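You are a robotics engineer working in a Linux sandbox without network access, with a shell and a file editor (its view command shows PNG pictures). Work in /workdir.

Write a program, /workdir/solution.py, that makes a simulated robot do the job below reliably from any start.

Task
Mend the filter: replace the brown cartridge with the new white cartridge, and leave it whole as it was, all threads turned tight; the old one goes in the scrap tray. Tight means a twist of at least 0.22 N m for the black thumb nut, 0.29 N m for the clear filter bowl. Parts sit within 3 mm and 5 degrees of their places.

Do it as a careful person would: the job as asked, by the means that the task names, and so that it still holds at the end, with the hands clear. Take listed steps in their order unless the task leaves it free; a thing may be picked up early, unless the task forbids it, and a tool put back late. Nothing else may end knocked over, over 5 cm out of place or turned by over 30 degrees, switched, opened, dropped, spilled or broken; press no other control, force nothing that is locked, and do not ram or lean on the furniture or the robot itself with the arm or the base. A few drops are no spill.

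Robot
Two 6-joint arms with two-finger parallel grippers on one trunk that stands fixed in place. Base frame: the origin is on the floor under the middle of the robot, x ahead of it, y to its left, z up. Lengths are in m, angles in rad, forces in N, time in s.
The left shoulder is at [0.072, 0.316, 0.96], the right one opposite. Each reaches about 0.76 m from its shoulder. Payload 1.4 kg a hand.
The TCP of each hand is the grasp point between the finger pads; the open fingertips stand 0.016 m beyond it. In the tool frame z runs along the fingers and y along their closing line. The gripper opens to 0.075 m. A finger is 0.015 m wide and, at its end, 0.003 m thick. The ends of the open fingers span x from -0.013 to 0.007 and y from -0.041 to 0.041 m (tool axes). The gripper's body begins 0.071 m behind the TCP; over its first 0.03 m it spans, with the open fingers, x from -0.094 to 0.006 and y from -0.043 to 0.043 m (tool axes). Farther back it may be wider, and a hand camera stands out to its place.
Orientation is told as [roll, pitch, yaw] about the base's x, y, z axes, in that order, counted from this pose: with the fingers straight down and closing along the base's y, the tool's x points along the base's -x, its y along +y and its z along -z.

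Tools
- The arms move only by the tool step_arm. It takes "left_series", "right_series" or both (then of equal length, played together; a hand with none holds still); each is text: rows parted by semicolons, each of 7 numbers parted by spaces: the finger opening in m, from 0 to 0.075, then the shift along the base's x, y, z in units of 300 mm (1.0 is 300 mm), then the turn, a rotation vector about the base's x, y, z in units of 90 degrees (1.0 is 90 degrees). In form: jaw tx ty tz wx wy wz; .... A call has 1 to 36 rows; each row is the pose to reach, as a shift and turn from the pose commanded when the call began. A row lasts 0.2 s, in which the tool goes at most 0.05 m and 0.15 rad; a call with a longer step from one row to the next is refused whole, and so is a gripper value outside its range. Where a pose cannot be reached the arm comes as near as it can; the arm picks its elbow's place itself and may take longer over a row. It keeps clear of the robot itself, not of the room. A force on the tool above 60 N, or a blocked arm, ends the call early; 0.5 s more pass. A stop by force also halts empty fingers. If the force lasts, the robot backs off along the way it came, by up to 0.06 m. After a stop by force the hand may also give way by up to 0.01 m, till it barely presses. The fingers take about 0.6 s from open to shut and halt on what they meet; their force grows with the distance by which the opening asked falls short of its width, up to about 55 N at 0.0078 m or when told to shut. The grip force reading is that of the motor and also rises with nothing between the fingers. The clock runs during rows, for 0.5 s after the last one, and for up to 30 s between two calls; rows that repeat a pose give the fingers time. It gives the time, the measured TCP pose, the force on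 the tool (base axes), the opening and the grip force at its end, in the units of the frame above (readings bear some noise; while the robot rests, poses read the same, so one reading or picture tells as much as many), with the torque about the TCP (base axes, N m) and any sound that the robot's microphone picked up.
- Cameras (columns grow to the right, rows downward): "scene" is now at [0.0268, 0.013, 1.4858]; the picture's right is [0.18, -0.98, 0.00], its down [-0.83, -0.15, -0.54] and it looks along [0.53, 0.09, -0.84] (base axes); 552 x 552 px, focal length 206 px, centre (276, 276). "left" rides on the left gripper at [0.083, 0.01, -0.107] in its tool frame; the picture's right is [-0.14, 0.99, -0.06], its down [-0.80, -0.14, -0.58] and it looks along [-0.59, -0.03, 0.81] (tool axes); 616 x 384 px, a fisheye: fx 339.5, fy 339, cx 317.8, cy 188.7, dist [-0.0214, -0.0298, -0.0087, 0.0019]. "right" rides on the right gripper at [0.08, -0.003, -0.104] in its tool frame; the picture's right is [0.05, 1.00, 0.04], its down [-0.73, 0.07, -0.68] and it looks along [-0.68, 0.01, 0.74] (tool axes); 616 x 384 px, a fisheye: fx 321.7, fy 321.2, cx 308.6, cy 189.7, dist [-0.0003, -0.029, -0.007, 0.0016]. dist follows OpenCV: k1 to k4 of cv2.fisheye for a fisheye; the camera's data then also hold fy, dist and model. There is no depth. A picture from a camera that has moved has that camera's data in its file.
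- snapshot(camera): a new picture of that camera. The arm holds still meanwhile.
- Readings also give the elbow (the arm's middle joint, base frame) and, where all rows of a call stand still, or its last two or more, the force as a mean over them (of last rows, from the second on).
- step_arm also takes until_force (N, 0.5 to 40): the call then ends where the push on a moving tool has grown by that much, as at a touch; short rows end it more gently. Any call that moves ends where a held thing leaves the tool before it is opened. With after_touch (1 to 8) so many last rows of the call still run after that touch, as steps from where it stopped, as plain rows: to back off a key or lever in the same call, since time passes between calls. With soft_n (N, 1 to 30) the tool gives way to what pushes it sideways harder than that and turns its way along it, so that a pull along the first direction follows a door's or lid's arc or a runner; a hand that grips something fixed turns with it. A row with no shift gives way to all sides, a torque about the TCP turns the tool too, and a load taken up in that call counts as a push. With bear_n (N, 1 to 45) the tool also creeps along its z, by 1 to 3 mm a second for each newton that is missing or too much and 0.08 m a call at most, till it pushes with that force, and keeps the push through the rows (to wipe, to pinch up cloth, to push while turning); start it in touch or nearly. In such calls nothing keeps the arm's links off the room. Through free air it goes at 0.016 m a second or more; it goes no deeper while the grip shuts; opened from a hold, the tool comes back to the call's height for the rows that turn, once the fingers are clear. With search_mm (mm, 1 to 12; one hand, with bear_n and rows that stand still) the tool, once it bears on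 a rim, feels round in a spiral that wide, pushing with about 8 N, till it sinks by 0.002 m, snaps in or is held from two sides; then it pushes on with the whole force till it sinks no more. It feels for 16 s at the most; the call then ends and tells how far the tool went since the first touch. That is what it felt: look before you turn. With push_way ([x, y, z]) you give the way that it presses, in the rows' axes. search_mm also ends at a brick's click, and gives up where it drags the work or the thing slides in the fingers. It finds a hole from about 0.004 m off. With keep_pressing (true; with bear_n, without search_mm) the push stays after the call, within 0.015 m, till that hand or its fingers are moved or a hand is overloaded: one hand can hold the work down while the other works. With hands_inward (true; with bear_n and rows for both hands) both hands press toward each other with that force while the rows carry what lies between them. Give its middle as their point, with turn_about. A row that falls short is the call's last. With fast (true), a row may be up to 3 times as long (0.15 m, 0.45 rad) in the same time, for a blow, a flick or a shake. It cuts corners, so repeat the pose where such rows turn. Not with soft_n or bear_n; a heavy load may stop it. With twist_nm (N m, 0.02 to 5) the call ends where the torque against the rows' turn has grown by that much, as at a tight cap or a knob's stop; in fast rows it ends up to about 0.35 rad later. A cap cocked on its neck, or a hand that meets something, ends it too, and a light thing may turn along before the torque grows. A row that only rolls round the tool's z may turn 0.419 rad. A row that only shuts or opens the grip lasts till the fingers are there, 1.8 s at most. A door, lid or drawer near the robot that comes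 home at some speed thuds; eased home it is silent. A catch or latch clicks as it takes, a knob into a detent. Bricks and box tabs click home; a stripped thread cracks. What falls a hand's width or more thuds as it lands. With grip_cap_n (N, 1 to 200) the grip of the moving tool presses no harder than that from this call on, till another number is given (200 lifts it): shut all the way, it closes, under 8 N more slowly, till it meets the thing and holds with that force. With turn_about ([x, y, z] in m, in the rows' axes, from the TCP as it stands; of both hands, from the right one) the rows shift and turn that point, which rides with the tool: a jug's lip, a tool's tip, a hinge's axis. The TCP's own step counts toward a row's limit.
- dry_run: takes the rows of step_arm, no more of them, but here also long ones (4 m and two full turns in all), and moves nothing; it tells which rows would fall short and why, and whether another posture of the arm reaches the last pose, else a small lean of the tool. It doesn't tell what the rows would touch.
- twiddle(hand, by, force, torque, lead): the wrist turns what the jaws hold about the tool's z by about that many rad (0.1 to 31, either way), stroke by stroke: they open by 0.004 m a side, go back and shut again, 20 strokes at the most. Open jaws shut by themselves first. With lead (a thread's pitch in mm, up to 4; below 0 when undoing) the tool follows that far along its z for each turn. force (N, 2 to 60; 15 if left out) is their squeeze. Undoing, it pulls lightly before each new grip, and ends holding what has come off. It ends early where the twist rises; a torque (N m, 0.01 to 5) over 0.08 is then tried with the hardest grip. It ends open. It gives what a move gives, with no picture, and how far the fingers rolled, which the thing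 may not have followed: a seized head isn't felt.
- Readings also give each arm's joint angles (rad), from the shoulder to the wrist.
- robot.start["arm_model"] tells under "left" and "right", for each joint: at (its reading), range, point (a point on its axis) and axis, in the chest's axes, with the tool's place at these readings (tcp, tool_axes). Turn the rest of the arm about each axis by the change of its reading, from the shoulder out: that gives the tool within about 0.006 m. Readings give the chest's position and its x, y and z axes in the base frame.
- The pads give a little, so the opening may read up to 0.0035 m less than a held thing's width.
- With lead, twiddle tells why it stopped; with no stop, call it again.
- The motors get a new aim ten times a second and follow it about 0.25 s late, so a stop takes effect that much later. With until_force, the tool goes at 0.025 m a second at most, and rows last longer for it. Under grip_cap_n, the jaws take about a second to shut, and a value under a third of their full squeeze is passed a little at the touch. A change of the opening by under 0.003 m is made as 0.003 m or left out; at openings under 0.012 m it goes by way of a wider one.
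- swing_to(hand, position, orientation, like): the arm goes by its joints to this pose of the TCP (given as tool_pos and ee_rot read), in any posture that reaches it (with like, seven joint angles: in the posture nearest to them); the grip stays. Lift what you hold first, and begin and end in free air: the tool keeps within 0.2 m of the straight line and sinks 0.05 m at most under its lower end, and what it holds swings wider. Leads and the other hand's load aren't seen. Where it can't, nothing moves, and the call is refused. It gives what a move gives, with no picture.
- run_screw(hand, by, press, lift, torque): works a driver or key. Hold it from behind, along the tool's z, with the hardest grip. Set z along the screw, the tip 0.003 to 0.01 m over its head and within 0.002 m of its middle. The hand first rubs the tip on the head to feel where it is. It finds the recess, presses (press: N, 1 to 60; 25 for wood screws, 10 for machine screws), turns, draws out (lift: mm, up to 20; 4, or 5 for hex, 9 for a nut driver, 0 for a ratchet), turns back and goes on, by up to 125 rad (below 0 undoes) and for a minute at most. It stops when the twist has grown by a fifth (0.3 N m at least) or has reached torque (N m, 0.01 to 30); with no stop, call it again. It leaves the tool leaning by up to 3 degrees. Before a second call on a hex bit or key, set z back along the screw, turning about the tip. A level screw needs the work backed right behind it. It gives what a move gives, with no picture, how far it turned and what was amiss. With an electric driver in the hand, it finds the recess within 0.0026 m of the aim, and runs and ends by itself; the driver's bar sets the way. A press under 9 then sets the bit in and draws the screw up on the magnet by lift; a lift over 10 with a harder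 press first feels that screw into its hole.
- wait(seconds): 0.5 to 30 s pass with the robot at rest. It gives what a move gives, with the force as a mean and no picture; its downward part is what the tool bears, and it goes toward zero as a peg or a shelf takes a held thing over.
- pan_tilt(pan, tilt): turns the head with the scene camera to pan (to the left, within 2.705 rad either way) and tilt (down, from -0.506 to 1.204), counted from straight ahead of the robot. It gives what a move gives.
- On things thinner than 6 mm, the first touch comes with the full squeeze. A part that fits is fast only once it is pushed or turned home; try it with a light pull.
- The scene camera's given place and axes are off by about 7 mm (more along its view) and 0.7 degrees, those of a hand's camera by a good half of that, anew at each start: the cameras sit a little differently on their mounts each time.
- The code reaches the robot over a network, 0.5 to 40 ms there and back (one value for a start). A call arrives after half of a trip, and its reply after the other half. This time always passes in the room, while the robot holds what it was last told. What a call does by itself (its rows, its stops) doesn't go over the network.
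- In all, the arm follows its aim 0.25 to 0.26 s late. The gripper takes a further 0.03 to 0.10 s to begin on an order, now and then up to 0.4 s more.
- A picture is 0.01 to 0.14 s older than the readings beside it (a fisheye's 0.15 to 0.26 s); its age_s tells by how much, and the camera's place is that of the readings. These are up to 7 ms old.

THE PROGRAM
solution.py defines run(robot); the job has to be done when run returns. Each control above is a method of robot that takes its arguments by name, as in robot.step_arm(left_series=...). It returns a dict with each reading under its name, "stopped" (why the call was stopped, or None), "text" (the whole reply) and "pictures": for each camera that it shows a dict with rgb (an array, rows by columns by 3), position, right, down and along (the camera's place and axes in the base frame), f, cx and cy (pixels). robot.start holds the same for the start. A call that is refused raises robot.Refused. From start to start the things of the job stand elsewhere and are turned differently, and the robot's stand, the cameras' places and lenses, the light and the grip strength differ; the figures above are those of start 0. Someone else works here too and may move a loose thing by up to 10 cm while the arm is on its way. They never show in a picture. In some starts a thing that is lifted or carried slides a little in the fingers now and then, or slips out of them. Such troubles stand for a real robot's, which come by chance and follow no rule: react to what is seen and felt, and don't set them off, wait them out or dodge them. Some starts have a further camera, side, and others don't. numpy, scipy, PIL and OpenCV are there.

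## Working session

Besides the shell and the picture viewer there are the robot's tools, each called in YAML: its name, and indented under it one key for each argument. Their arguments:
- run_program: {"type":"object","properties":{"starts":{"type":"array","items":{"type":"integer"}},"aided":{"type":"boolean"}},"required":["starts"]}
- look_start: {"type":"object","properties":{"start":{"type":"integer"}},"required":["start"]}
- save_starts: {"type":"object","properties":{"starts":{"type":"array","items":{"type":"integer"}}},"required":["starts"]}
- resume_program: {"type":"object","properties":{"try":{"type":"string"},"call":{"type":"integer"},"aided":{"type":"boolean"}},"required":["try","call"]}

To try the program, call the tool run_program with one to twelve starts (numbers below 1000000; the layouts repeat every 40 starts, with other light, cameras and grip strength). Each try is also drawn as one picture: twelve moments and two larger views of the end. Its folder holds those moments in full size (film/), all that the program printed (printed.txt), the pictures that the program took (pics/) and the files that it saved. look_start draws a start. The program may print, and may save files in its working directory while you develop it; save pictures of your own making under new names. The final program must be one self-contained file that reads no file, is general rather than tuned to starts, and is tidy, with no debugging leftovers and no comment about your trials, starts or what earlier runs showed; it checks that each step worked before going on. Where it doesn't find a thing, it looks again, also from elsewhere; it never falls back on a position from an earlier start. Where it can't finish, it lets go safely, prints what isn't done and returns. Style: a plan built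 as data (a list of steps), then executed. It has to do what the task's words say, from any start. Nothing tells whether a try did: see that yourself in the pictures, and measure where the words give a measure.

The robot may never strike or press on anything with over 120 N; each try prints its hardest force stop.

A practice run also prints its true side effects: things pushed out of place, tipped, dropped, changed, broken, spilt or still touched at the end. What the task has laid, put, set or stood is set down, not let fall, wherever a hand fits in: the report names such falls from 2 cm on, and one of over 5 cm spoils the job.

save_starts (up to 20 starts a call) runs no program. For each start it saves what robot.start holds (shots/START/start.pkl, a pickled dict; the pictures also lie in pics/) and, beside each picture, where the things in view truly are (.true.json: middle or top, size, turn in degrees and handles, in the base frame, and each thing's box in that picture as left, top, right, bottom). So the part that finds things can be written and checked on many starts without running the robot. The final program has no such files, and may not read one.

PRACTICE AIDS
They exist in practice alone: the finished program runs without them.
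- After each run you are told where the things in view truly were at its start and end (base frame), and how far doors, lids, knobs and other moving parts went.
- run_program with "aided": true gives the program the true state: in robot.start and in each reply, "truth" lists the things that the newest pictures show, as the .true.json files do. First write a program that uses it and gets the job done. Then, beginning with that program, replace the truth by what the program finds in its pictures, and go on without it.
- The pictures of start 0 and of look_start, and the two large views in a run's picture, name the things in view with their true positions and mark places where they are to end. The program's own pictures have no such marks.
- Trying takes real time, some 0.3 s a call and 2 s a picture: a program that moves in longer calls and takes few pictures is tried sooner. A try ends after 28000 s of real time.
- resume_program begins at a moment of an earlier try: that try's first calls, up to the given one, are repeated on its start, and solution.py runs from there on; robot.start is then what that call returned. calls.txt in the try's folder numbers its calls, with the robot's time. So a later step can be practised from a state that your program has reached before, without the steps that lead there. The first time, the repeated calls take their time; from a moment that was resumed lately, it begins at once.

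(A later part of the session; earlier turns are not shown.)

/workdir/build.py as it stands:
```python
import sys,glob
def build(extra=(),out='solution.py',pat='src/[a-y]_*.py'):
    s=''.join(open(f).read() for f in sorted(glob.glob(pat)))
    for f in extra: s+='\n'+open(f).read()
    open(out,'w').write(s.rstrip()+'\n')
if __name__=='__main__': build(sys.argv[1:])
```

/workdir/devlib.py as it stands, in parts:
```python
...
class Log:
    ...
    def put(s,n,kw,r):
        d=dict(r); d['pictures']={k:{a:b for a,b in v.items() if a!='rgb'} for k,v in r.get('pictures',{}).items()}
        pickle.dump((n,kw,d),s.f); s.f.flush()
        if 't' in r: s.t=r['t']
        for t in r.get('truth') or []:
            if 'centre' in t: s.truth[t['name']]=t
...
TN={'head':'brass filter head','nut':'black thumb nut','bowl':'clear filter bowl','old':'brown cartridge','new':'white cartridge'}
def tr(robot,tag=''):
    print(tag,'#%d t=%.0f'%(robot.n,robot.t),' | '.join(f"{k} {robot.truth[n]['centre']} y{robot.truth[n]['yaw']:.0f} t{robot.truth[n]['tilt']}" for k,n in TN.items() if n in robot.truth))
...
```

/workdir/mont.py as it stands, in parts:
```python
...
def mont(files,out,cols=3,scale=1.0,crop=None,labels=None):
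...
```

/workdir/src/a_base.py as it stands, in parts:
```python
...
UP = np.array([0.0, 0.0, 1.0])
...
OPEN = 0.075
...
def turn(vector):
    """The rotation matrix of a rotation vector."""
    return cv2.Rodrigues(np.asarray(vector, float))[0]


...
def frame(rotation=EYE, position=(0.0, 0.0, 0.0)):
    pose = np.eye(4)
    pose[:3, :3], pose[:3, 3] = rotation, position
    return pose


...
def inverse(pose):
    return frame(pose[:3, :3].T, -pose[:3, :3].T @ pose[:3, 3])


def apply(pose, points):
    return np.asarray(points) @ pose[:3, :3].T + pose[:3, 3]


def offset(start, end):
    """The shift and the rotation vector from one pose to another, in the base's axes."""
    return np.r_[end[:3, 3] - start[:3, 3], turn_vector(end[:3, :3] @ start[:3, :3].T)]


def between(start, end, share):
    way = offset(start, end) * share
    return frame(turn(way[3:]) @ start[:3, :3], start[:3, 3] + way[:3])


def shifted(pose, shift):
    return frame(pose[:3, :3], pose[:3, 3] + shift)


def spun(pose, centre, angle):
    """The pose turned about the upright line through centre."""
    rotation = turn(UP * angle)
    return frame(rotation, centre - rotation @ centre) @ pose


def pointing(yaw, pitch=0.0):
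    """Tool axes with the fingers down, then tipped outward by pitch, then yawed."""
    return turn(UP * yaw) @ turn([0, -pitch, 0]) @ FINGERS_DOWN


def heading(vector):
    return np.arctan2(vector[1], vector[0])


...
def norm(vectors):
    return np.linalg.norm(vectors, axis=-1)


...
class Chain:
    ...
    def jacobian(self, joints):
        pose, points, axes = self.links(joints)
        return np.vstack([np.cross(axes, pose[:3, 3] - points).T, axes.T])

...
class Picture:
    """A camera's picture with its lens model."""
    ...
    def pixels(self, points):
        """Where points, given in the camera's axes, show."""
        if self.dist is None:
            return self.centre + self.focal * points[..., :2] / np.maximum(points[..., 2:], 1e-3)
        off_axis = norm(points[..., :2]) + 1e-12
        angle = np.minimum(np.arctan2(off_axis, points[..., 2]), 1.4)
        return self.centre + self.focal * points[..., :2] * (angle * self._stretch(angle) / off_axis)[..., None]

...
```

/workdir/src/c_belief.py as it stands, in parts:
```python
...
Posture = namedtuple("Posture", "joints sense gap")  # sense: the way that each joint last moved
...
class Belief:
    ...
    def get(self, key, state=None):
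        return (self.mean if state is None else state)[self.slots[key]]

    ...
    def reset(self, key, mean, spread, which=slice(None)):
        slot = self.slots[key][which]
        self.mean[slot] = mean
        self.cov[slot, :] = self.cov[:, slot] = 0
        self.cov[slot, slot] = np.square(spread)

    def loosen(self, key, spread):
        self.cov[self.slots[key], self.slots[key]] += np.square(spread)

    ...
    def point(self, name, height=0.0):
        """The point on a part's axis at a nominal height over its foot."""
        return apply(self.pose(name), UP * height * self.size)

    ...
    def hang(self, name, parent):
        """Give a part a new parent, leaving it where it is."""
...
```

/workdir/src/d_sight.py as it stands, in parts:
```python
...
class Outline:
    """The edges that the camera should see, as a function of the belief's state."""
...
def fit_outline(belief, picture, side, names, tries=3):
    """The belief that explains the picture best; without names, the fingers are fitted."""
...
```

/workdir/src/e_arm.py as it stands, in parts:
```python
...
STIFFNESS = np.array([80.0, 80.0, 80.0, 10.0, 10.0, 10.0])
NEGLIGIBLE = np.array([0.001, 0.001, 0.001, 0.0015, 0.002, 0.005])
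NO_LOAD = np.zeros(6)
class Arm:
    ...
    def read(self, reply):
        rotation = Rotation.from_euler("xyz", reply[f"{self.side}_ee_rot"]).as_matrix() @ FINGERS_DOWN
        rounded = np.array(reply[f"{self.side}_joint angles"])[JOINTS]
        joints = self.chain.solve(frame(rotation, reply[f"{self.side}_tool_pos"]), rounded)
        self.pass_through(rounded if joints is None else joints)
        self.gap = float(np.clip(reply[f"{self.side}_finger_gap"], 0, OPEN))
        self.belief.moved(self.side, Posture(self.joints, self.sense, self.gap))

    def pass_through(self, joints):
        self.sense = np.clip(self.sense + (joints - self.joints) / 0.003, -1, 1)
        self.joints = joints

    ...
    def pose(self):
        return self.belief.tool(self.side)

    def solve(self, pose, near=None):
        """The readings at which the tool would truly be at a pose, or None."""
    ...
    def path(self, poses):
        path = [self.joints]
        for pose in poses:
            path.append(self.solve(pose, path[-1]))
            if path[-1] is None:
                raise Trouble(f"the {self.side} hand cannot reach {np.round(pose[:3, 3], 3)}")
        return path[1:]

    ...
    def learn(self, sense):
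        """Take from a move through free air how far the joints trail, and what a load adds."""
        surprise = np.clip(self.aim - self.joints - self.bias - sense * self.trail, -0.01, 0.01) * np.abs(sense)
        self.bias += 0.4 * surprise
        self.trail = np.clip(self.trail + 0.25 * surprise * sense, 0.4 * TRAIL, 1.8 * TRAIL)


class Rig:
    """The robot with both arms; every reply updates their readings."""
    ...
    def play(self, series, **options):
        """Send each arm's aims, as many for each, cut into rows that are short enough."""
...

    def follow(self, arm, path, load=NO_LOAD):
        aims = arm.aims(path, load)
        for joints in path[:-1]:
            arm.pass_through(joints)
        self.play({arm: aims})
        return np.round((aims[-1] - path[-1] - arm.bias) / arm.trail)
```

View /workdir/v/a.png

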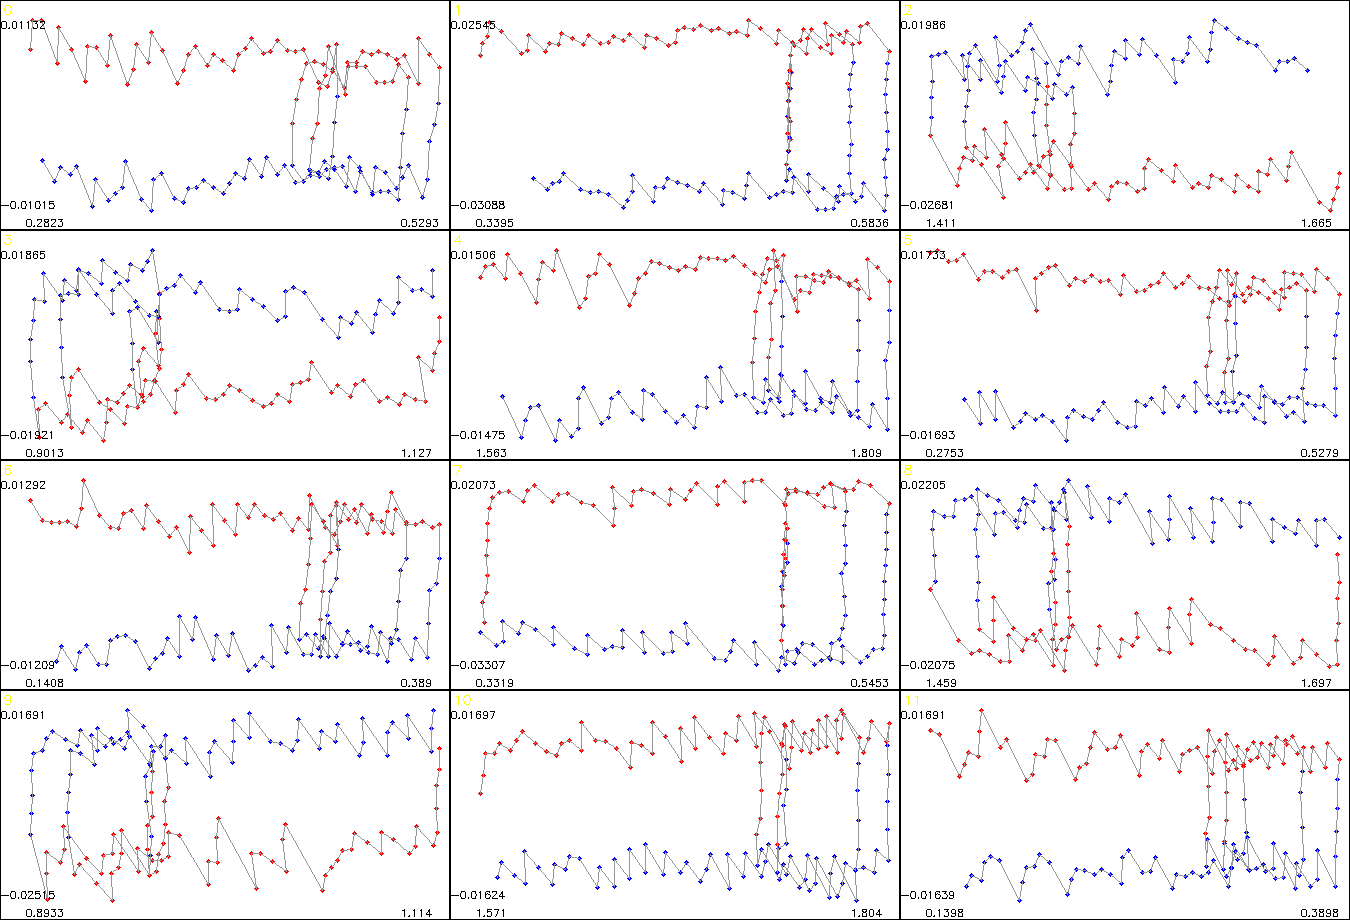

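```bash
cd /workdir
python - <<'E'
s=open('src/e_arm.py').read()
i=s.index('    def follow(')
s=s[:i]+'''    def follow(self, arm, path, load=NO_LOAD, rest=0):
        """Take an arm along a path of joint readings; tell which way each joint was driven last."""
        aims = arm.aims(path, load)
        for joints in path[:-1]:
            arm.pass_through(joints)
        self.play({arm: aims + aims[-1:] * rest})
        return np.round((aims[-1] - path[-1] - arm.bias) / arm.trail)

    def glide(self, arm, pose, stride=0.03, load=NO_LOAD, rest=0):
        """Take a tool straight to a pose, so far in each row."""
        start = arm.pose
        way = offset(start, pose)
        count = int(max(norm(way[:3]) / stride, norm(way[3:]) / 0.12)) + 1
        return self.follow(arm, arm.path([between(start, pose, (k + 1) / count) for k in range(count)]), load, rest)

    def reach(self, arm, pose, within=0.004, stride=0.03):
        """Go through free air to a pose, come to rest, and correct what friction has left."""
        for _ in range(6):
            arm.learn(self.glide(arm, pose, stride, rest=3))
            if norm(offset(arm.pose, pose)[:3] * [1, 1, 0.5]) < within:
                return

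    def set_jaw(self, arm, gap, force=200):
        arm.jaw = min(gap, OPEN)
        self.play({arm: [arm.aim]}, grip_cap_n=force)


'''
s=s.replace("self.bias += 0.4 * surprise","self.bias += 0.25 * surprise").replace("self.trail + 0.25 * surprise","self.trail + 0.15 * surprise")
s=s.replace("NEGLIGIBLE = np.array([0.001, 0.001, 0.001, 0.0015, 0.002, 0.005])","NEGLIGIBLE = np.array([0.0015, 0.0015, 0.002, 0.002, 0.003, 0.005])")
open('src/e_arm.py','w').write(s)
E
cat > x1.py <<'E'
FILTER=['head','ports','old','nut','bowl']
def look(rig,arm,names,tag=''):
    B=rig.belief;P=Picture(rig.robot.snapshot(camera=arm.side)['pictures'][arm.side])
    if not getattr(arm,'seen',0)>=2:
        arm.seen=getattr(arm,'seen',0)+1;f=fit_outline(B,P,arm.side,[]);B.mean,B.cov=f.mean,f.cov
    r0=apply(inverse(arm.pose),B.point(names[0],.03))
    f=fit_outline(B,P,arm.side,names)
    if f.score>0.3: B.mean,B.cov=f.mean,f.cov
    print('look',rig.robot.n,tag,arm.side,names[0],'%.2f %d'%(f.score,f.count),(apply(inverse(arm.pose),B.point(names[0],.03))-r0)*1000)
    o=Outline(B,P,arm.side,names,B.mean);u=o.pixels(o.state);k=3
    im=cv2.resize((255*(P.rgb[...,::-1]/255)**.75).astype('uint8'),None,fx=k,fy=k,interpolation=cv2.INTER_CUBIC)
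    for p,kd in zip(u,o.kinds): cv2.circle(im,(int(p[0]*k+k/2),int(p[1]*k+k/2)),1,[(0,255,0),(0,255,255),(0,0,255)][kd],-1)
    cv2.imwrite('fit%03d.jpg'%rig.robot.n,im)
    return f
def hold_pose(B,az,sg,phi=30,psi=20,r=0.058):
    H=B.pose('head');u=H[:3,0]*np.sign(H[:2,0]@[np.cos(az),np.sin(az)])
    w=turn(u*np.radians(phi*sg))@UP;a=np.radians(psi)
    z=-(w*np.cos(a)+u*np.sin(a));x=-(u*np.cos(a)-w*np.sin(a));R=np.array([x,np.cross(z,x),z]).T
    return frame(R,H[:3,3]+(UP*.0165+u*r)*B.size-R@[-.002,0,.009])
def save(rig,name):
    d={k:v for k,v in vars(rig.belief).items() if k!='chains'};d['postures']={k:tuple(v) for k,v in d['postures'].items()}
    pickle.dump((rig.robot.n,d,[{k:v for k,v in vars(a).items() if k not in('belief','chain')} for a in (rig.left,rig.right)],{k:v for k,v in vars(rig).items() if k not in('robot','belief','left','right','reply')},rig.start0),open(name+'.pkl','wb'));print('saved',name,rig.robot.n)
def newrig(robot):
    st=robot.start
    rig=Rig(robot);rig.start0=dict({k:v for k,v in st.items() if k not in('truth','text')},pictures={k:dict(v,rgb=np.zeros((4,4,3))) for k,v in st['pictures'].items()});return rig
def restore(robot,blob):
    import base64,zlib
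    n,d,A,g,st=pickle.loads(zlib.decompress(base64.b64decode(blob)));now=robot.start;robot.start=st;rig=newrig(robot);robot.n=n
    d['postures']={k:Posture(*v) for k,v in d['postures'].items()};vars(rig.belief).update(d);vars(rig).update(g)
    for a,v in zip((rig.left,rig.right),A): vars(a).update(v)
    return rig
def wr(rig,arm):
    r=rig.reply;lag=arm.aim-arm.joints-arm.bias
    return 'F %s T %s gap %.4f lag %s'%(r[arm.side+'_contact_force'],r[arm.side+'_torque'],arm.gap,(lag*1000).round())
def yaw_of(pose): return heading(-pose[:3,0])
def top(B,name,h,yaw,x=-0.003): return frame(pointing(yaw),B.point(name,h)-pointing(yaw)@[x,0,0])
E
cat > e2.py <<'E'
def main(robot):
    rig=newrig(robot);B=rig.belief;L,R=rig.left,rig.right
    h=robot.truth[TN['head']]
    B.put('head','table',[*h['centre'][:2],0,0,0,np.radians(h['yaw'])],[.01,.01,0,0,0,.1])
    B.put('old','head',[0,0,.0443,0,0,0],[.0005,.0005,0,0,0,0]);B.put('nut','head',[0,0,.103,0,0,0],[0,0,.001,0,0,0]);B.put('bowl','head',[0,0,.0338,0,0,0],[0,0,.001,0,0,0])
    for yaw,pitch,back,hh in [(.2,.3,.08,.22),(.9,.2,.05,.18),(-.7,.2,.05,.18),(.2,.6,.1,.1),(.2,0,.1,.18),(.9,0,0,.17),(.2,0,0,.16)]:
        rig.reach(L,frame(pointing(yaw,pitch),B.point('head',hh)-back*turn(UP*yaw)[:,0]),.01);look(rig,L,FILTER)
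    rig.reach(L,top(B,'head',.112,.2),.002,.015);look(rig,L,FILTER)
    rig.reach(L,top(B,'head',.112,.2),.002)
    rig.set_jaw(L,0,30);print(wr(rig,L));B.hang('head','left');B.loosen('head',[.002,.002,.001,.02,.02,.03]);look(rig,L,FILTER);tr(robot)
    rig.reach(L,shifted(L.pose,UP*.03));print(wr(rig,L),L.bias);B.loosen('head',[.002,.002,.001,.02,.02,.03]);look(rig,L,FILTER);tr(robot)
    goal=frame(turn(UP*np.radians(-70)),[.38,.25,B.table]);P=goal@inverse(B.pose('head'))@L.pose
    rig.reach(L,shifted(P,UP*.02));rig.glide(L,shifted(P,-UP*.015),.008,rest=2);print(wr(rig,L),offset(P,L.pose))
    rig.play({L:[L.joints]})
    B.hang('head','table');B.reset('head',0,0,[2,3,4]);B.loosen('head',[.003,.003,0,0,0,.05])
    rig.set_jaw(L,OPEN);L.bias*=0
    rig.reach(L,top(B,'head',.17,.8));look(rig,L,FILTER);tr(robot)
    rig.reach(L,frame(pointing(.8),[.3,.45,.95]),.02)
    az=np.radians(-70)
    for yaw,pitch,back,hh in [(1.0,.6,.2,.2),(1.6,.6,.16,.12),(.7,.7,.12,.1)]:
        rig.reach(R,frame(pointing(yaw,pitch),B.point('head',hh)-back*turn(UP*yaw)[:,0]),.01);look(rig,R,FILTER)
    for d in (.08,.03,.025):
        P=hold_pose(B,az,1);rig.reach(R,shifted(P,-P[:3,2]*d),.003 if d>.026 else .0015);look(rig,R,FILTER)
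        if d==.03: rig.set_jaw(R,.036)
    save(rig,'s1')
    P=hold_pose(B,az,1);rig.glide(R,P,.006,rest=3);print(wr(rig,R),offset(P,R.pose));look(rig,R,FILTER);tr(robot)
    rig.set_jaw(R,0);rig.play({R:[R.joints+R.bias]*2});print(wr(rig,R));B.loosen('head',[.003,.003,0,0,0,.05]);look(rig,R,FILTER);tr(robot)
    rig.reach(L,top(B,'head',.18,.8));look(rig,L,FILTER);robot.snapshot(camera='scene')
    save(rig,'s2')
E
python build.py devlib.py x1.py e2.py
```

```text
(no output)
```

run_program:
  starts: [32]
  aided: true

```text
start 32: the program ran to its end; ended at 80 s after 58 calls; force stops 0; side effects: filter head is still touched; picture: runs/015_start32/film.png
truly, at the start (base frame, m): brass filter head middle [0.405, 0.391, 0.789], turned -82.0 degrees; white cartridge middle [0.508, -0.211, 0.769], turned -178.0 degrees; black thumb nut middle [0.405, 0.391, 0.842], turned -82.0 degrees; clear filter bowl middle [0.405, 0.391, 0.816], turned 145.0 degrees; brown cartridge middle [0.405, 0.391, 0.805], turned -82.0 degrees; scrap tray top [0.524, 0.086, 0.735], turned -172.0 degrees; filter parts tray middle [0.617, -0.165, 0.738], turned -79.0 degrees; hall door middle [-0.192, 0.661, 0.996], turned to 0.0 degrees (shut 0.0, open 100.0); scrap tray middle [0.524, 0.086, 0.744], turned -172.0 degrees
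truly, at the end (base frame, m): brass filter head middle [0.397, 0.251, 0.789], turned -69.0 degrees; black thumb nut middle [0.397, 0.251, 0.842], turned -69.0 degrees; clear filter bowl middle [0.397, 0.251, 0.816], turned 157.0 degrees; brown cartridge middle [0.397, 0.251, 0.805], turned -69.0 degrees; scrap tray top [0.524, 0.086, 0.735], turned -172.0 degrees; scrap tray middle [0.524, 0.086, 0.744], turned -172.0 degrees; filter leaflet middle [0.76, 0.309, 0.865], turned -85.0 degrees; filter parts tray middle [0.617, -0.165, 0.738], turned -79.0 degrees
truly, parts that move: hall door turns from 0 (shut) to 100 (open) degrees: 0 at the start, 0 to 0 on the way, 0 at the end
```

```bash
cd /workdir && cat runs/015*/out.txt
```

```text
look 2  left head 0.58 401 [-19.7654   4.1592  -0.1481]
look 4  left head 0.57 473 [ 3.1511 -0.4551  0.5144]
look 6  left head 0.55 480 [0.8819 4.2372 2.0343]
look 8  left head 0.59 451 [-0.5728  0.0295 -5.4885]
look 10  left head 0.57 425 [ 1.3733 -0.8496  1.4117]
look 12  left head 0.57 513 [-1.3756  0.4217 -0.9089]
look 14  left head 0.57 535 [1.1671 0.637  0.4849]
look 16  left head 0.56 651 [-0.8241  0.5796  0.9147]
F [2.3, 1.2, 3.6] T [-0.12, 0.0, -0.02] gap 0.0557 lag [ 3. 16. 14.  1. -3.  4.]
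look 19  left head 0.57 642 [ 0.2839 -0.3715  0.3262]
 #19 t=27 head [0.405, 0.391, 0.789] y-82 t0 | nut [0.405, 0.391, 0.842] y-82 t0 | bowl [0.405, 0.391, 0.816] y145 t0 | old [0.405, 0.391, 0.805] y-82 t0 | new [0.508, -0.211, 0.769] y-178 t0
F [3.0, 1.3, -9.4] T [0.04, -0.14, 0.01] gap 0.0557 lag [  2. -38. -23.  28.  -0.  -2.] [-0.0015 -0.0147 -0.0098  0.0133 -0.0012  0.0006]
look 26  left head 0.55 644 [-0.0246  0.0219  0.0005]
 #26 t=35 head [0.406, 0.391, 0.809] y-81 t0 | nut [0.407, 0.391, 0.862] y-81 t0 | bowl [0.406, 0.391, 0.836] y146 t0 | old [0.406, 0.391, 0.825] y-81 t0 | new [0.508, -0.211, 0.769] y-178 t0
F [3.0, -0.3, 10.4] T [-0.1, -0.05, 0.06] gap 0.0557 lag [  1.  47.  51. -77.  -1.   3.] [-0.0011 -0.0001 -0.0022  0.0015  0.0101  0.004 ]
look 34  left head 0.54 521 [ 0.2265  0.1584 -1.0532]
 #34 t=46 head [0.397, 0.251, 0.789] y-69 t0 | nut [0.397, 0.251, 0.842] y-69 t0 | bowl [0.397, 0.251, 0.816] y157 t0 | old [0.397, 0.251, 0.805] y-69 t0 | new [0.508, -0.211, 0.769] y-178 t0
look 37  right head 0.66 297 [-27.9289   1.8309   1.4495]
look 39  right head 0.68 344 [-3.0914 -1.9645 -2.1115]
look 41  right head 0.64 435 [-1.8226 -0.5855  0.8007]
look 43  right head 0.60 414 [-0.5446 -0.3436 -0.2999]
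look 45  right head 0.54 530 [ 1.7553 -0.4179 -0.101 ]
look 50  right head 0.53 594 [ 0.3625  0.4274 -0.19  ]
saved s1 50
F [-7.8, -9.0, 4.5] T [0.05, -0.04, 0.08] gap 0.0360 lag [  4.  25. -22.  20.   5.   7.] [-0.0001 -0.0006  0.0014  0.0012 -0.002  -0.0004]
look 52  right head 0.49 699 [ 1.1305 -0.6885  0.5547]
 #52 t=73 head [0.397, 0.251, 0.789] y-69 t0 | nut [0.397, 0.251, 0.842] y-69 t0 | bowl [0.397, 0.251, 0.816] y157 t0 | old [0.397, 0.251, 0.805] y-69 t0 | new [0.508, -0.211, 0.769] y-178 t0
F [-2.2, -2.6, 1.4] T [0.03, -0.02, 0.0] gap 0.0252 lag [ 0.  1. -1.  1. -1. -0.]
look 55  right head 0.50 670 [ 0.7188  1.2852 -0.3285]
 #55 t=76 head [0.397, 0.251, 0.789] y-69 t0 | nut [0.397, 0.251, 0.842] y-69 t0 | bowl [0.397, 0.251, 0.816] y157 t0 | old [0.397, 0.251, 0.805] y-69 t0 | new [0.508, -0.211, 0.769] y-178 t0
look 57  left head 0.55 511 [-0.5281  1.0912  0.0005]
saved s2 58
real time 110.27335739135742 cpu 9.484225065
```

```bash
cd /workdir && python - <<'E'
from mont import *
import glob
r='runs/015_start32/'
sc=cv2.imread(sorted(glob.glob(r+'pics/*scene.png'))[-1])[170:362,100:408]
ims=[cv2.resize(cv2.imread(r+'fit%03d.jpg'%i),None,fx=.4,fy=.4,interpolation=cv2.INTER_AREA) for i in (52,55,57)]+[cv2.resize(sc,None,fx=2.4,fy=2.4,interpolation=cv2.INTER_CUBIC)]
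mont(ims,'v/a.png',2)
E
```

```text
(no output)
```

View /workdir/v/a.png

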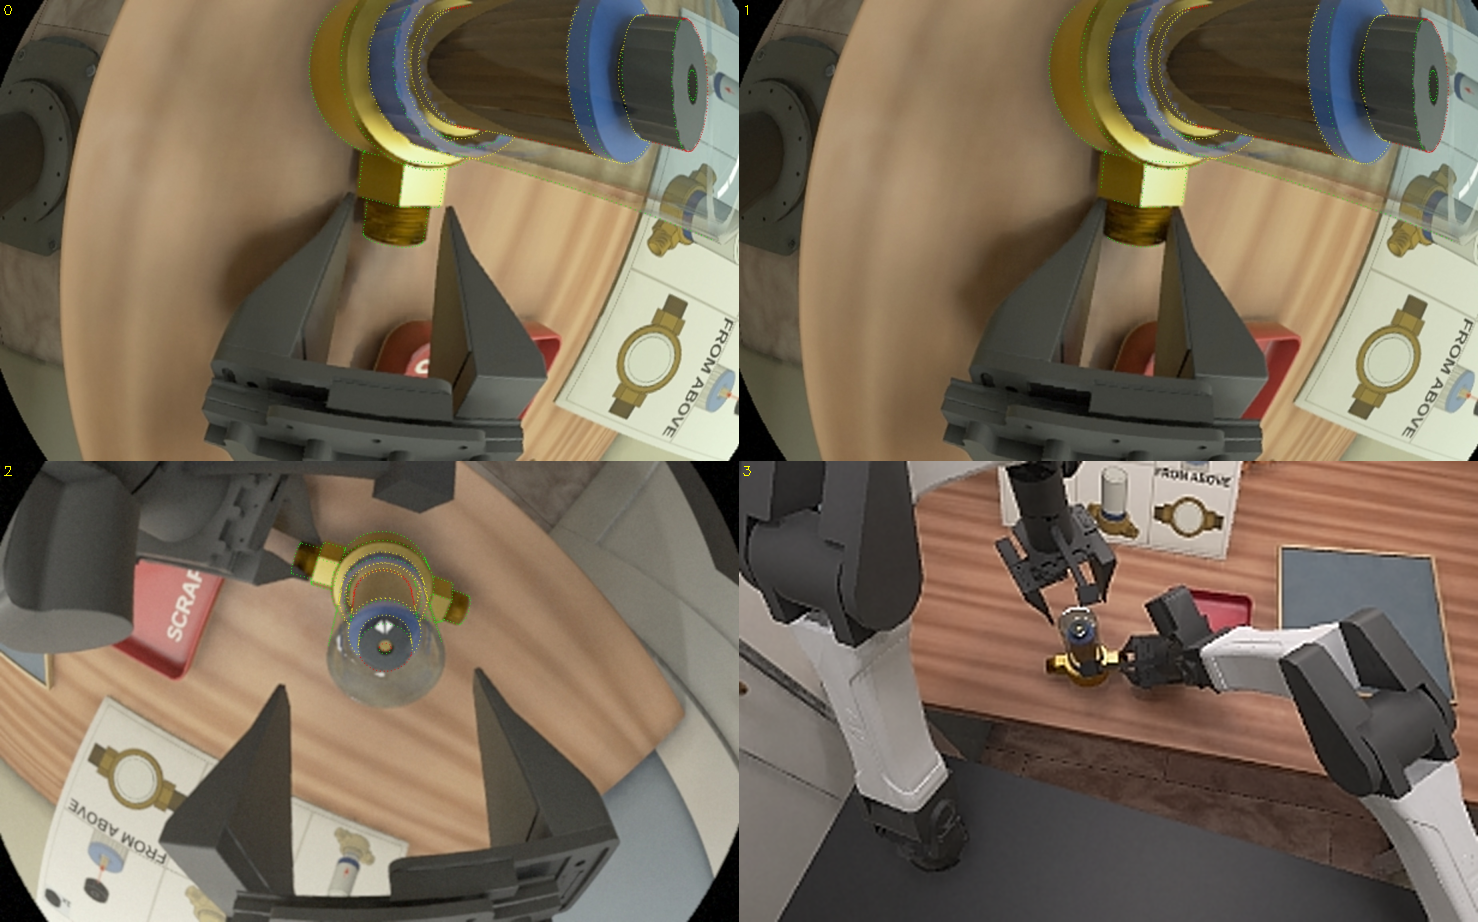

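```bash
cd /workdir && cat > res.py <<'E'
import sys,base64,zlib,pickle
b=open(sys.argv[1],'rb').read();print('call',pickle.loads(b)[0])
open('blob.py','w').write('BLOB=%r\n'%base64.b64encode(zlib.compress(b)).decode())
E
cat >> x1.py <<'E'
def wrench(arm,sense):
    tau=(arm.aim-arm.joints-arm.bias-sense*arm.trail)*STIFFNESS
    return np.linalg.solve(arm.chain.jacobian(arm.joints).T,tau)
def arc(rig,arm,start,c,angle,rise=0,load=NO_LOAD,rest=0,step=.13):
    n=int(abs(angle)/step)+1
    return rig.follow(arm,arm.path([shifted(spun(start,c,angle*(k+1)/n),UP*rise*(k+1)/n) for k in range(n)]),load,rest)
E
cat > e3.py <<'E'
def main(robot):
    rig=restore(robot,BLOB);B=rig.belief;L,R=rig.left,rig.right
    y0,y1=.2,1.4
    rig.reach(L,top(B,'bowl',.08,y0),.002,.02)
    for s in range(9):
        rig.set_jaw(L,0,35);P=L.pose;c=apply(P,[-.003,0,0]);R0=R.pose
        n=8 if s==0 else 1
        for k in range(n):
            sn=arc(rig,L,spun(P,c,(y1-y0)*k/n),c,(y1-y0)/n,rest=2,load=np.r_[0,0,1.5,0,0,0])
            print(s,wr(rig,L),wrench(L,sn).round(2),'L',(offset(spun(P,c,(y1-y0)*(k+1)/n),L.pose)*1000).round(1),'R',(offset(R0,R.pose)*1000).round(1))
        robot.snapshot(camera='right');tr(robot)
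        rig.set_jaw(L,.07)
        arc(rig,L,top(B,'bowl',.08,y1),B.point('bowl'),y0-y1)
    save(rig,'s3')
E
python res.py runs/015_start32/s2.pkl; python build.py devlib.py x1.py blob.py e3.py
```

```text
call 58
```

resume_program:
  try: "015_start32"
  call: 58
  aided: true

```text
start 32: the program ran to its end; ended at 169 s after 55 calls; force stops 0; side effects: filter head is still touched; picture: runs/016_start32/film.png
truly, at the start (base frame, m): brass filter head middle [0.405, 0.391, 0.789], turned -82.0 degrees; white cartridge middle [0.508, -0.211, 0.769], turned -178.0 degrees; black thumb nut middle [0.405, 0.391, 0.842], turned -82.0 degrees; clear filter bowl middle [0.405, 0.391, 0.816], turned 145.0 degrees; brown cartridge middle [0.405, 0.391, 0.805], turned -82.0 degrees; scrap tray top [0.524, 0.086, 0.735], turned -172.0 degrees; filter parts tray middle [0.617, -0.165, 0.738], turned -79.0 degrees; hall door middle [-0.192, 0.661, 0.996], turned to 0.0 degrees (shut 0.0, open 100.0); scrap tray middle [0.524, 0.086, 0.744], turned -172.0 degrees
truly, at the end (base frame, m): brass filter head middle [0.395, 0.252, 0.789], turned -69.0 degrees; white cartridge middle [0.508, -0.211, 0.769], turned -178.0 degrees; black thumb nut middle [0.395, 0.252, 0.842], turned -69.0 degrees; clear filter bowl middle [0.395, 0.252, 0.821], turned 51.0 degrees; brown cartridge middle [0.395, 0.252, 0.805], turned -69.0 degrees; scrap tray top [0.524, 0.086, 0.735], turned -172.0 degrees; scrap tray middle [0.524, 0.086, 0.744], turned -172.0 degrees; filter leaflet middle [0.76, 0.309, 0.865], turned -85.0 degrees; filter parts tray middle [0.617, -0.165, 0.738], turned -79.0 degrees
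truly, parts that move: hall door turns from 0 (shut) to 100 (open) degrees: 0 at the start, 0 to 0 on the way, 0 at the end
```

```bash
cd /workdir && cat runs/016*/out.txt | sed 's/| old.*//; s/  */ /g'
```

```text
0 F [8.3, 0.6, -1.5] T [-0.11, 0.13, -0.14] gap 0.0551 lag [ -4. -31. 13. 4. -5. 21.] [ 0.86 -0.13 1.61 0. 0.23 0.07] L [ -0.4 0.3 0.1 1. -0.3 -10.2] R [-0. 0. 0. 0. 0. 0.]
0 F [9.3, -0.2, -0.5] T [0.0, 0.24, -0.18] gap 0.0551 lag [ -3. -27. 8. -4. -6. 19.] [ 3.86 -0.56 1.97 0.1 0.99 -0.04] L [-0.6 0.6 0.2 0.9 -3.4 -6.5] R [-0. 0.1 0.1 0.1 -1.6 2. ]
0 F [7.7, -0.3, -2.0] T [0.02, 0.17, -0.15] gap 0.0551 lag [ -3. -27. 9. -4. -7. 22.] [ 3.49 -0.47 1.82 0.08 0.9 -0.02] L [-0.9 0.6 0.4 0.9 -2.4 -9.4] R [ 0. 0.2 0.1 0.1 -1.7 2. ]
0 F [8.4, -1.2, -0.6] T [0.0, 0.1, -0.12] gap 0.0551 lag [ -1. -23. 5. -4. -7. 21.] [ 5.95 -0.93 1.87 0.26 1.49 -0.12] L [-1.2 1. 0.8 0.8 -4.8 -7.4] R [-0. 0.2 0.2 -0.3 -4.5 5.1]
0 F [8.6, -0.3, -1.3] T [-0.03, 0.39, -0.09] gap 0.0551 lag [ -2. -26. 10. -9. -8. 19.] [ 3.15 -0.65 1.46 0.18 0.78 -0.05] L [-1.1 0.9 0.8 1.1 -1.3 -5.9] R [-0.1 0.2 0.2 -1.2 -3.6 5.7]
0 F [8.0, -0.5, -0.8] T [-0.07, 0.41, -0.14] gap 0.0551 lag [ -3. -25. 8. -10. -9. 18.] [ 4.17 -0.33 1.58 0.13 1.01 -0.11] L [-1.4 0.5 0.6 1.7 -1.5 -5.5] R [-0.1 0.2 0.2 -1.2 -3.6 5.7]
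0 F [8.5, 0.1, -0.6] T [-0.04, 0.07, -0.09] gap 0.0551 lag [ -3. -25. 8. -13. -10. 21.] [ 4. -0.49 1.38 0.13 0.95 -0.09] L [-1.8 0.7 0.8 2.2 -0.3 -7.9] R [-0.2 0.2 -0. -0.3 -4.7 5.9]
0 F [7.2, 0.3, -1.0] T [-0.03, 0.1, -0.1] gap 0.0551 lag [ -2. -24. 8. -14. -11. 18.] [ 4.04 -0.51 1.31 0.13 0.96 -0.12] L [-1.7 0.8 0.9 2.2 -0.8 -5.3] R [-0.1 0.3 0.2 -0.5 -4.1 5.4]
 #71 t=97 head [0.397, 0.251, 0.789] y-69 t0 | nut [0.396, 0.251, 0.842] y-69 t0 | bowl [0.396, 0.251, 0.817] y-134 t0 
1 F [6.9, -0.1, -0.9] T [-0.01, 0.13, -0.16] gap 0.0548 lag [ -4. -23. 11. -13. -8. 24.] [ 3.3 -0.23 0.71 0.08 0.78 -0.03] L [ -0.6 -0.1 1.9 0.2 -6. -13. ] R [ 0. 0.2 0.1 0.5 -3.7 2.6]
 #76 t=106 head [0.396, 0.252, 0.789] y-69 t0 | nut [0.395, 0.252, 0.842] y-69 t0 | bowl [0.396, 0.252, 0.818] y-66 t0 
2 F [7.9, -0.4, -0.7] T [0.01, 0.14, -0.1] gap 0.0548 lag [ -3. -20. 7. -12. -8. 22.] [ 5.57 -0.49 0.9 0.14 1.33 -0.16] L [-1.3 0.3 2. 0.3 -5.9 -9.1] R [ 0.2 0.4 0.4 2. -1.3 0.2]
 #81 t=115 head [0.395, 0.252, 0.789] y-69 t0 | nut [0.395, 0.252, 0.842] y-69 t0 | bowl [0.395, 0.252, 0.818] y2 t0 
3 F [6.9, -0.3, -0.3] T [0.02, 0.12, -0.12] gap 0.0551 lag [ -2. -19. 5. -9. -9. 26.] [ 6.65 -0.66 1.15 0.16 1.62 -0.18] L [ -1.5 0.6 1.8 1.2 -7.6 -13.1] R [ 0.1 0.5 0.5 1.3 -3.6 3.8]
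 #86 t=123 head [0.395, 0.252, 0.789] y-69 t0 | nut [0.395, 0.252, 0.842] y-68 t0 | bowl [0.395, 0.252, 0.819] y71 t0 
4 F [6.5, -0.7, -1.0] T [0.09, 0.1, -0.11] gap 0.0551 lag [ -5. -23. 12. -14. -13. 20.] [ 3.19 0.08 0.53 -0.03 0.74 -0.07] L [-0.7 0.3 1.9 4. -4.6 -9.8] R [ 0.2 0.2 0.3 1.6 -0.1 -0.9]
 #91 t=132 head [0.395, 0.252, 0.789] y-69 t0 | nut [0.395, 0.252, 0.842] y-69 t0 | bowl [0.395, 0.252, 0.819] y139 t0 
5 F [7.0, -0.6, 0.0] T [0.12, 0.13, -0.13] gap 0.0551 lag [ -3. -20. 7. -10. -10. 23.] [ 5.72 -0.38 0.99 0.1 1.39 -0.17] L [ -1. 0.5 1.8 2.2 -7.3 -10.3] R [ 0.1 0.3 0.3 1.1 -1.8 1.3]
 #96 t=140 head [0.395, 0.252, 0.789] y-69 t0 | nut [0.395, 0.252, 0.842] y-69 t0 | bowl [0.395, 0.252, 0.82] y-153 t0 
6 F [6.4, -0.2, -0.7] T [0.03, 0.11, -0.13] gap 0.0554 lag [ -4. -21. 8. -12. -14. 21.] [ 4.79 0. 0.86 -0.01 1.15 -0.13] L [ -1.1 0.4 1.7 4.5 -5.9 -10.6] R [ 0.2 0.1 0.1 1.3 -1.1 -1.6]
 #101 t=149 head [0.395, 0.252, 0.789] y-69 t0 | nut [0.395, 0.252, 0.842] y-69 t0 | bowl [0.395, 0.252, 0.82] y-85 t0 
7 F [8.6, -1.3, -1.2] T [0.12, 0.11, -0.1] gap 0.0554 lag [ -5. -18. 6. -10. -14. 24.] [ 6.44 -0.09 0.8 0. 1.56 -0.19] L [ -1.3 0.4 2.1 4.6 -8.4 -13.5] R [ 0.2 0.4 0.3 2.3 -4.6 2.4]
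 #106 t=157 head [0.395, 0.253, 0.789] y-69 t0 | nut [0.394, 0.252, 0.842] y-69 t0 | bowl [0.394, 0.252, 0.821] y-17 t0 
8 F [6.4, -0.3, -0.2] T [0.07, 0.11, -0.13] gap 0.0554 lag [ -4. -22. 9. -11. -13. 21.] [ 4.31 -0.15 0.92 0.03 1.04 -0.12] L [-0.8 0.6 1.6 4.1 -6. -9.4] R [ 0.3 0.4 0.5 0.8 -2.2 1.5]
 #111 t=165 head [0.395, 0.253, 0.789] y-69 t0 | nut [0.394, 0.252, 0.842] y-69 t0 | bowl [0.394, 0.252, 0.821] y51 t0 
saved s3 113
real time 203.1215455532074 cpu 1.288035663
```

```bash
cd /workdir && cat > e3.py <<'E'
def main(robot):
    rig=restore(robot,BLOB);B=rig.belief;L,R=rig.left,rig.right
    y0,y1=.1,1.6
    B.mean[B.slots['bowl'][2]]+=.005
    for s in range(12):
        rig.set_jaw(L,0,35);P=L.pose;c=apply(P,[-.003,0,0]);R0=R.pose
        a=y1-yaw_of(P)
        sn=arc(rig,L,P,c,a,.003,rest=2,load=np.r_[0,0,3,0,0,0]);rise=L.pose[2,3]-P[2,3]
        print(s,wr(rig,L),'L',(offset(spun(P,c,a),L.pose)*1000).round(1),'R',(offset(R0,R.pose)*1000).round(1))
        B.loosen('bowl',[0,0,.002,0,0,0]);B.loosen('head',[.001,.001,0,0,0,.01]);look(rig,R,FILTER);tr(robot);print(B.get('bowl'))
        if rise>.006: break
        rig.set_jaw(L,.07)
        arc(rig,L,top(B,'bowl',.08,y1),B.point('bowl'),y0-y1)
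    B.hang('bowl','left');B.loosen('bowl',[.001,.001,.002,.01,.01,0])
    rig.reach(L,shifted(L.pose,UP*.03),stride=.01);look(rig,L,FILTER);look(rig,R,FILTER);tr(robot)
    rig.reach(L,shifted(L.pose,UP*.055),stride=.01);look(rig,L,FILTER);look(rig,R,FILTER);tr(robot)
    goal=frame(turn(UP*(B.get('bowl')[5]+.8)),[.36,.42,B.table]);P=goal@inverse(B.pose('bowl'))@L.pose
    rig.glide(L,shifted(P,UP*.12));rig.reach(L,shifted(P,UP*.01));rig.glide(L,shifted(P,-UP*.005),.006,rest=2);print(wr(rig,L),offset(P,L.pose))
    B.hang('bowl','table');B.reset('bowl',0,0,[2,3,4]);B.loosen('bowl',[.002,.002,0,0,0,0])
    rig.set_jaw(L,OPEN);rig.reach(L,shifted(P,UP*.08));look(rig,L,['bowl']);tr(robot)
    F=FILTER[:-1]
    rig.reach(L,top(B,'nut',.05,y0));rig.set_jaw(L,.042);look(rig,L,F)
    rig.reach(L,top(B,'nut',.019,y0),.002,.01);look(rig,L,F);look(rig,R,F)
    save(rig,'s4')
    for s in range(40):
        rig.set_jaw(L,0,35);P=L.pose;c=apply(P,[-.003,0,0]);R0=R.pose
        a=y1-yaw_of(P);n=8 if s==0 else 1
        for k in range(n):
            sn=arc(rig,L,spun(P,c,a*k/n),c,a/n,.003,rest=2,load=np.r_[0,0,3,0,0,0]);rise=L.pose[2,3]-P[2,3]
            print(s,wr(rig,L),'L',(offset(spun(P,c,a*(k+1)/n),L.pose)*1000).round(1),'R',(offset(R0,R.pose)*1000).round(1))
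        if s%3==0 or rise>.006: B.loosen('nut',[0,0,.001,0,0,0]);B.loosen('head',[.001,.001,0,0,0,.01]);look(rig,L,F);tr(robot);print(B.get('nut'))
        if rise>.006: break
        rig.set_jaw(L,.04)
        arc(rig,L,top(B,'nut',.019,y1),B.point('nut'),y0-y1)
    save(rig,'s5')
E
python res.py runs/016_start32/s3.pkl; python build.py devlib.py x1.py blob.py e3.py; tail -2 runs/016_start32/calls.txt
```

```text
call 113
112 166.3 s step_arm
113 169.0 s step_arm
```

resume_program:
  try: "016_start32"
  call: 113
  aided: true

```text
start 32: the program ran to its end; ended at 457 s after 151 calls; force stops 0; side effects: filter head is still touched; filter nut is still touched; picture: runs/017_start32/film.png
truly, at the start (base frame, m): brass filter head middle [0.405, 0.391, 0.789], turned -82.0 degrees; white cartridge middle [0.508, -0.211, 0.769], turned -178.0 degrees; black thumb nut middle [0.405, 0.391, 0.842], turned -82.0 degrees; clear filter bowl middle [0.405, 0.391, 0.816], turned 145.0 degrees; brown cartridge middle [0.405, 0.391, 0.805], turned -82.0 degrees; scrap tray top [0.524, 0.086, 0.735], turned -172.0 degrees; filter parts tray middle [0.617, -0.165, 0.738], turned -79.0 degrees; hall door middle [-0.192, 0.661, 0.996], turned to 0.0 degrees (shut 0.0, open 100.0); scrap tray middle [0.524, 0.086, 0.744], turned -172.0 degrees
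truly, at the end (base frame, m): brass filter head middle [0.396, 0.254, 0.789], turned -70.0 degrees; black thumb nut middle [0.401, 0.251, 0.856], turned -1.0 degrees; clear filter bowl middle [0.38, 0.416, 0.781], turned -101.0 degrees; brown cartridge middle [0.396, 0.254, 0.805], turned -70.0 degrees; scrap tray middle [0.524, 0.086, 0.744], turned -172.0 degrees; filter leaflet middle [0.76, 0.309, 0.865], turned -85.0 degrees; filter parts tray middle [0.617, -0.165, 0.738], turned -79.0 degrees
truly, parts that move: hall door turns from 0 (shut) to 100 (open) degrees: 0 at the start, 0 to 0 on the way, 0 at the end
```

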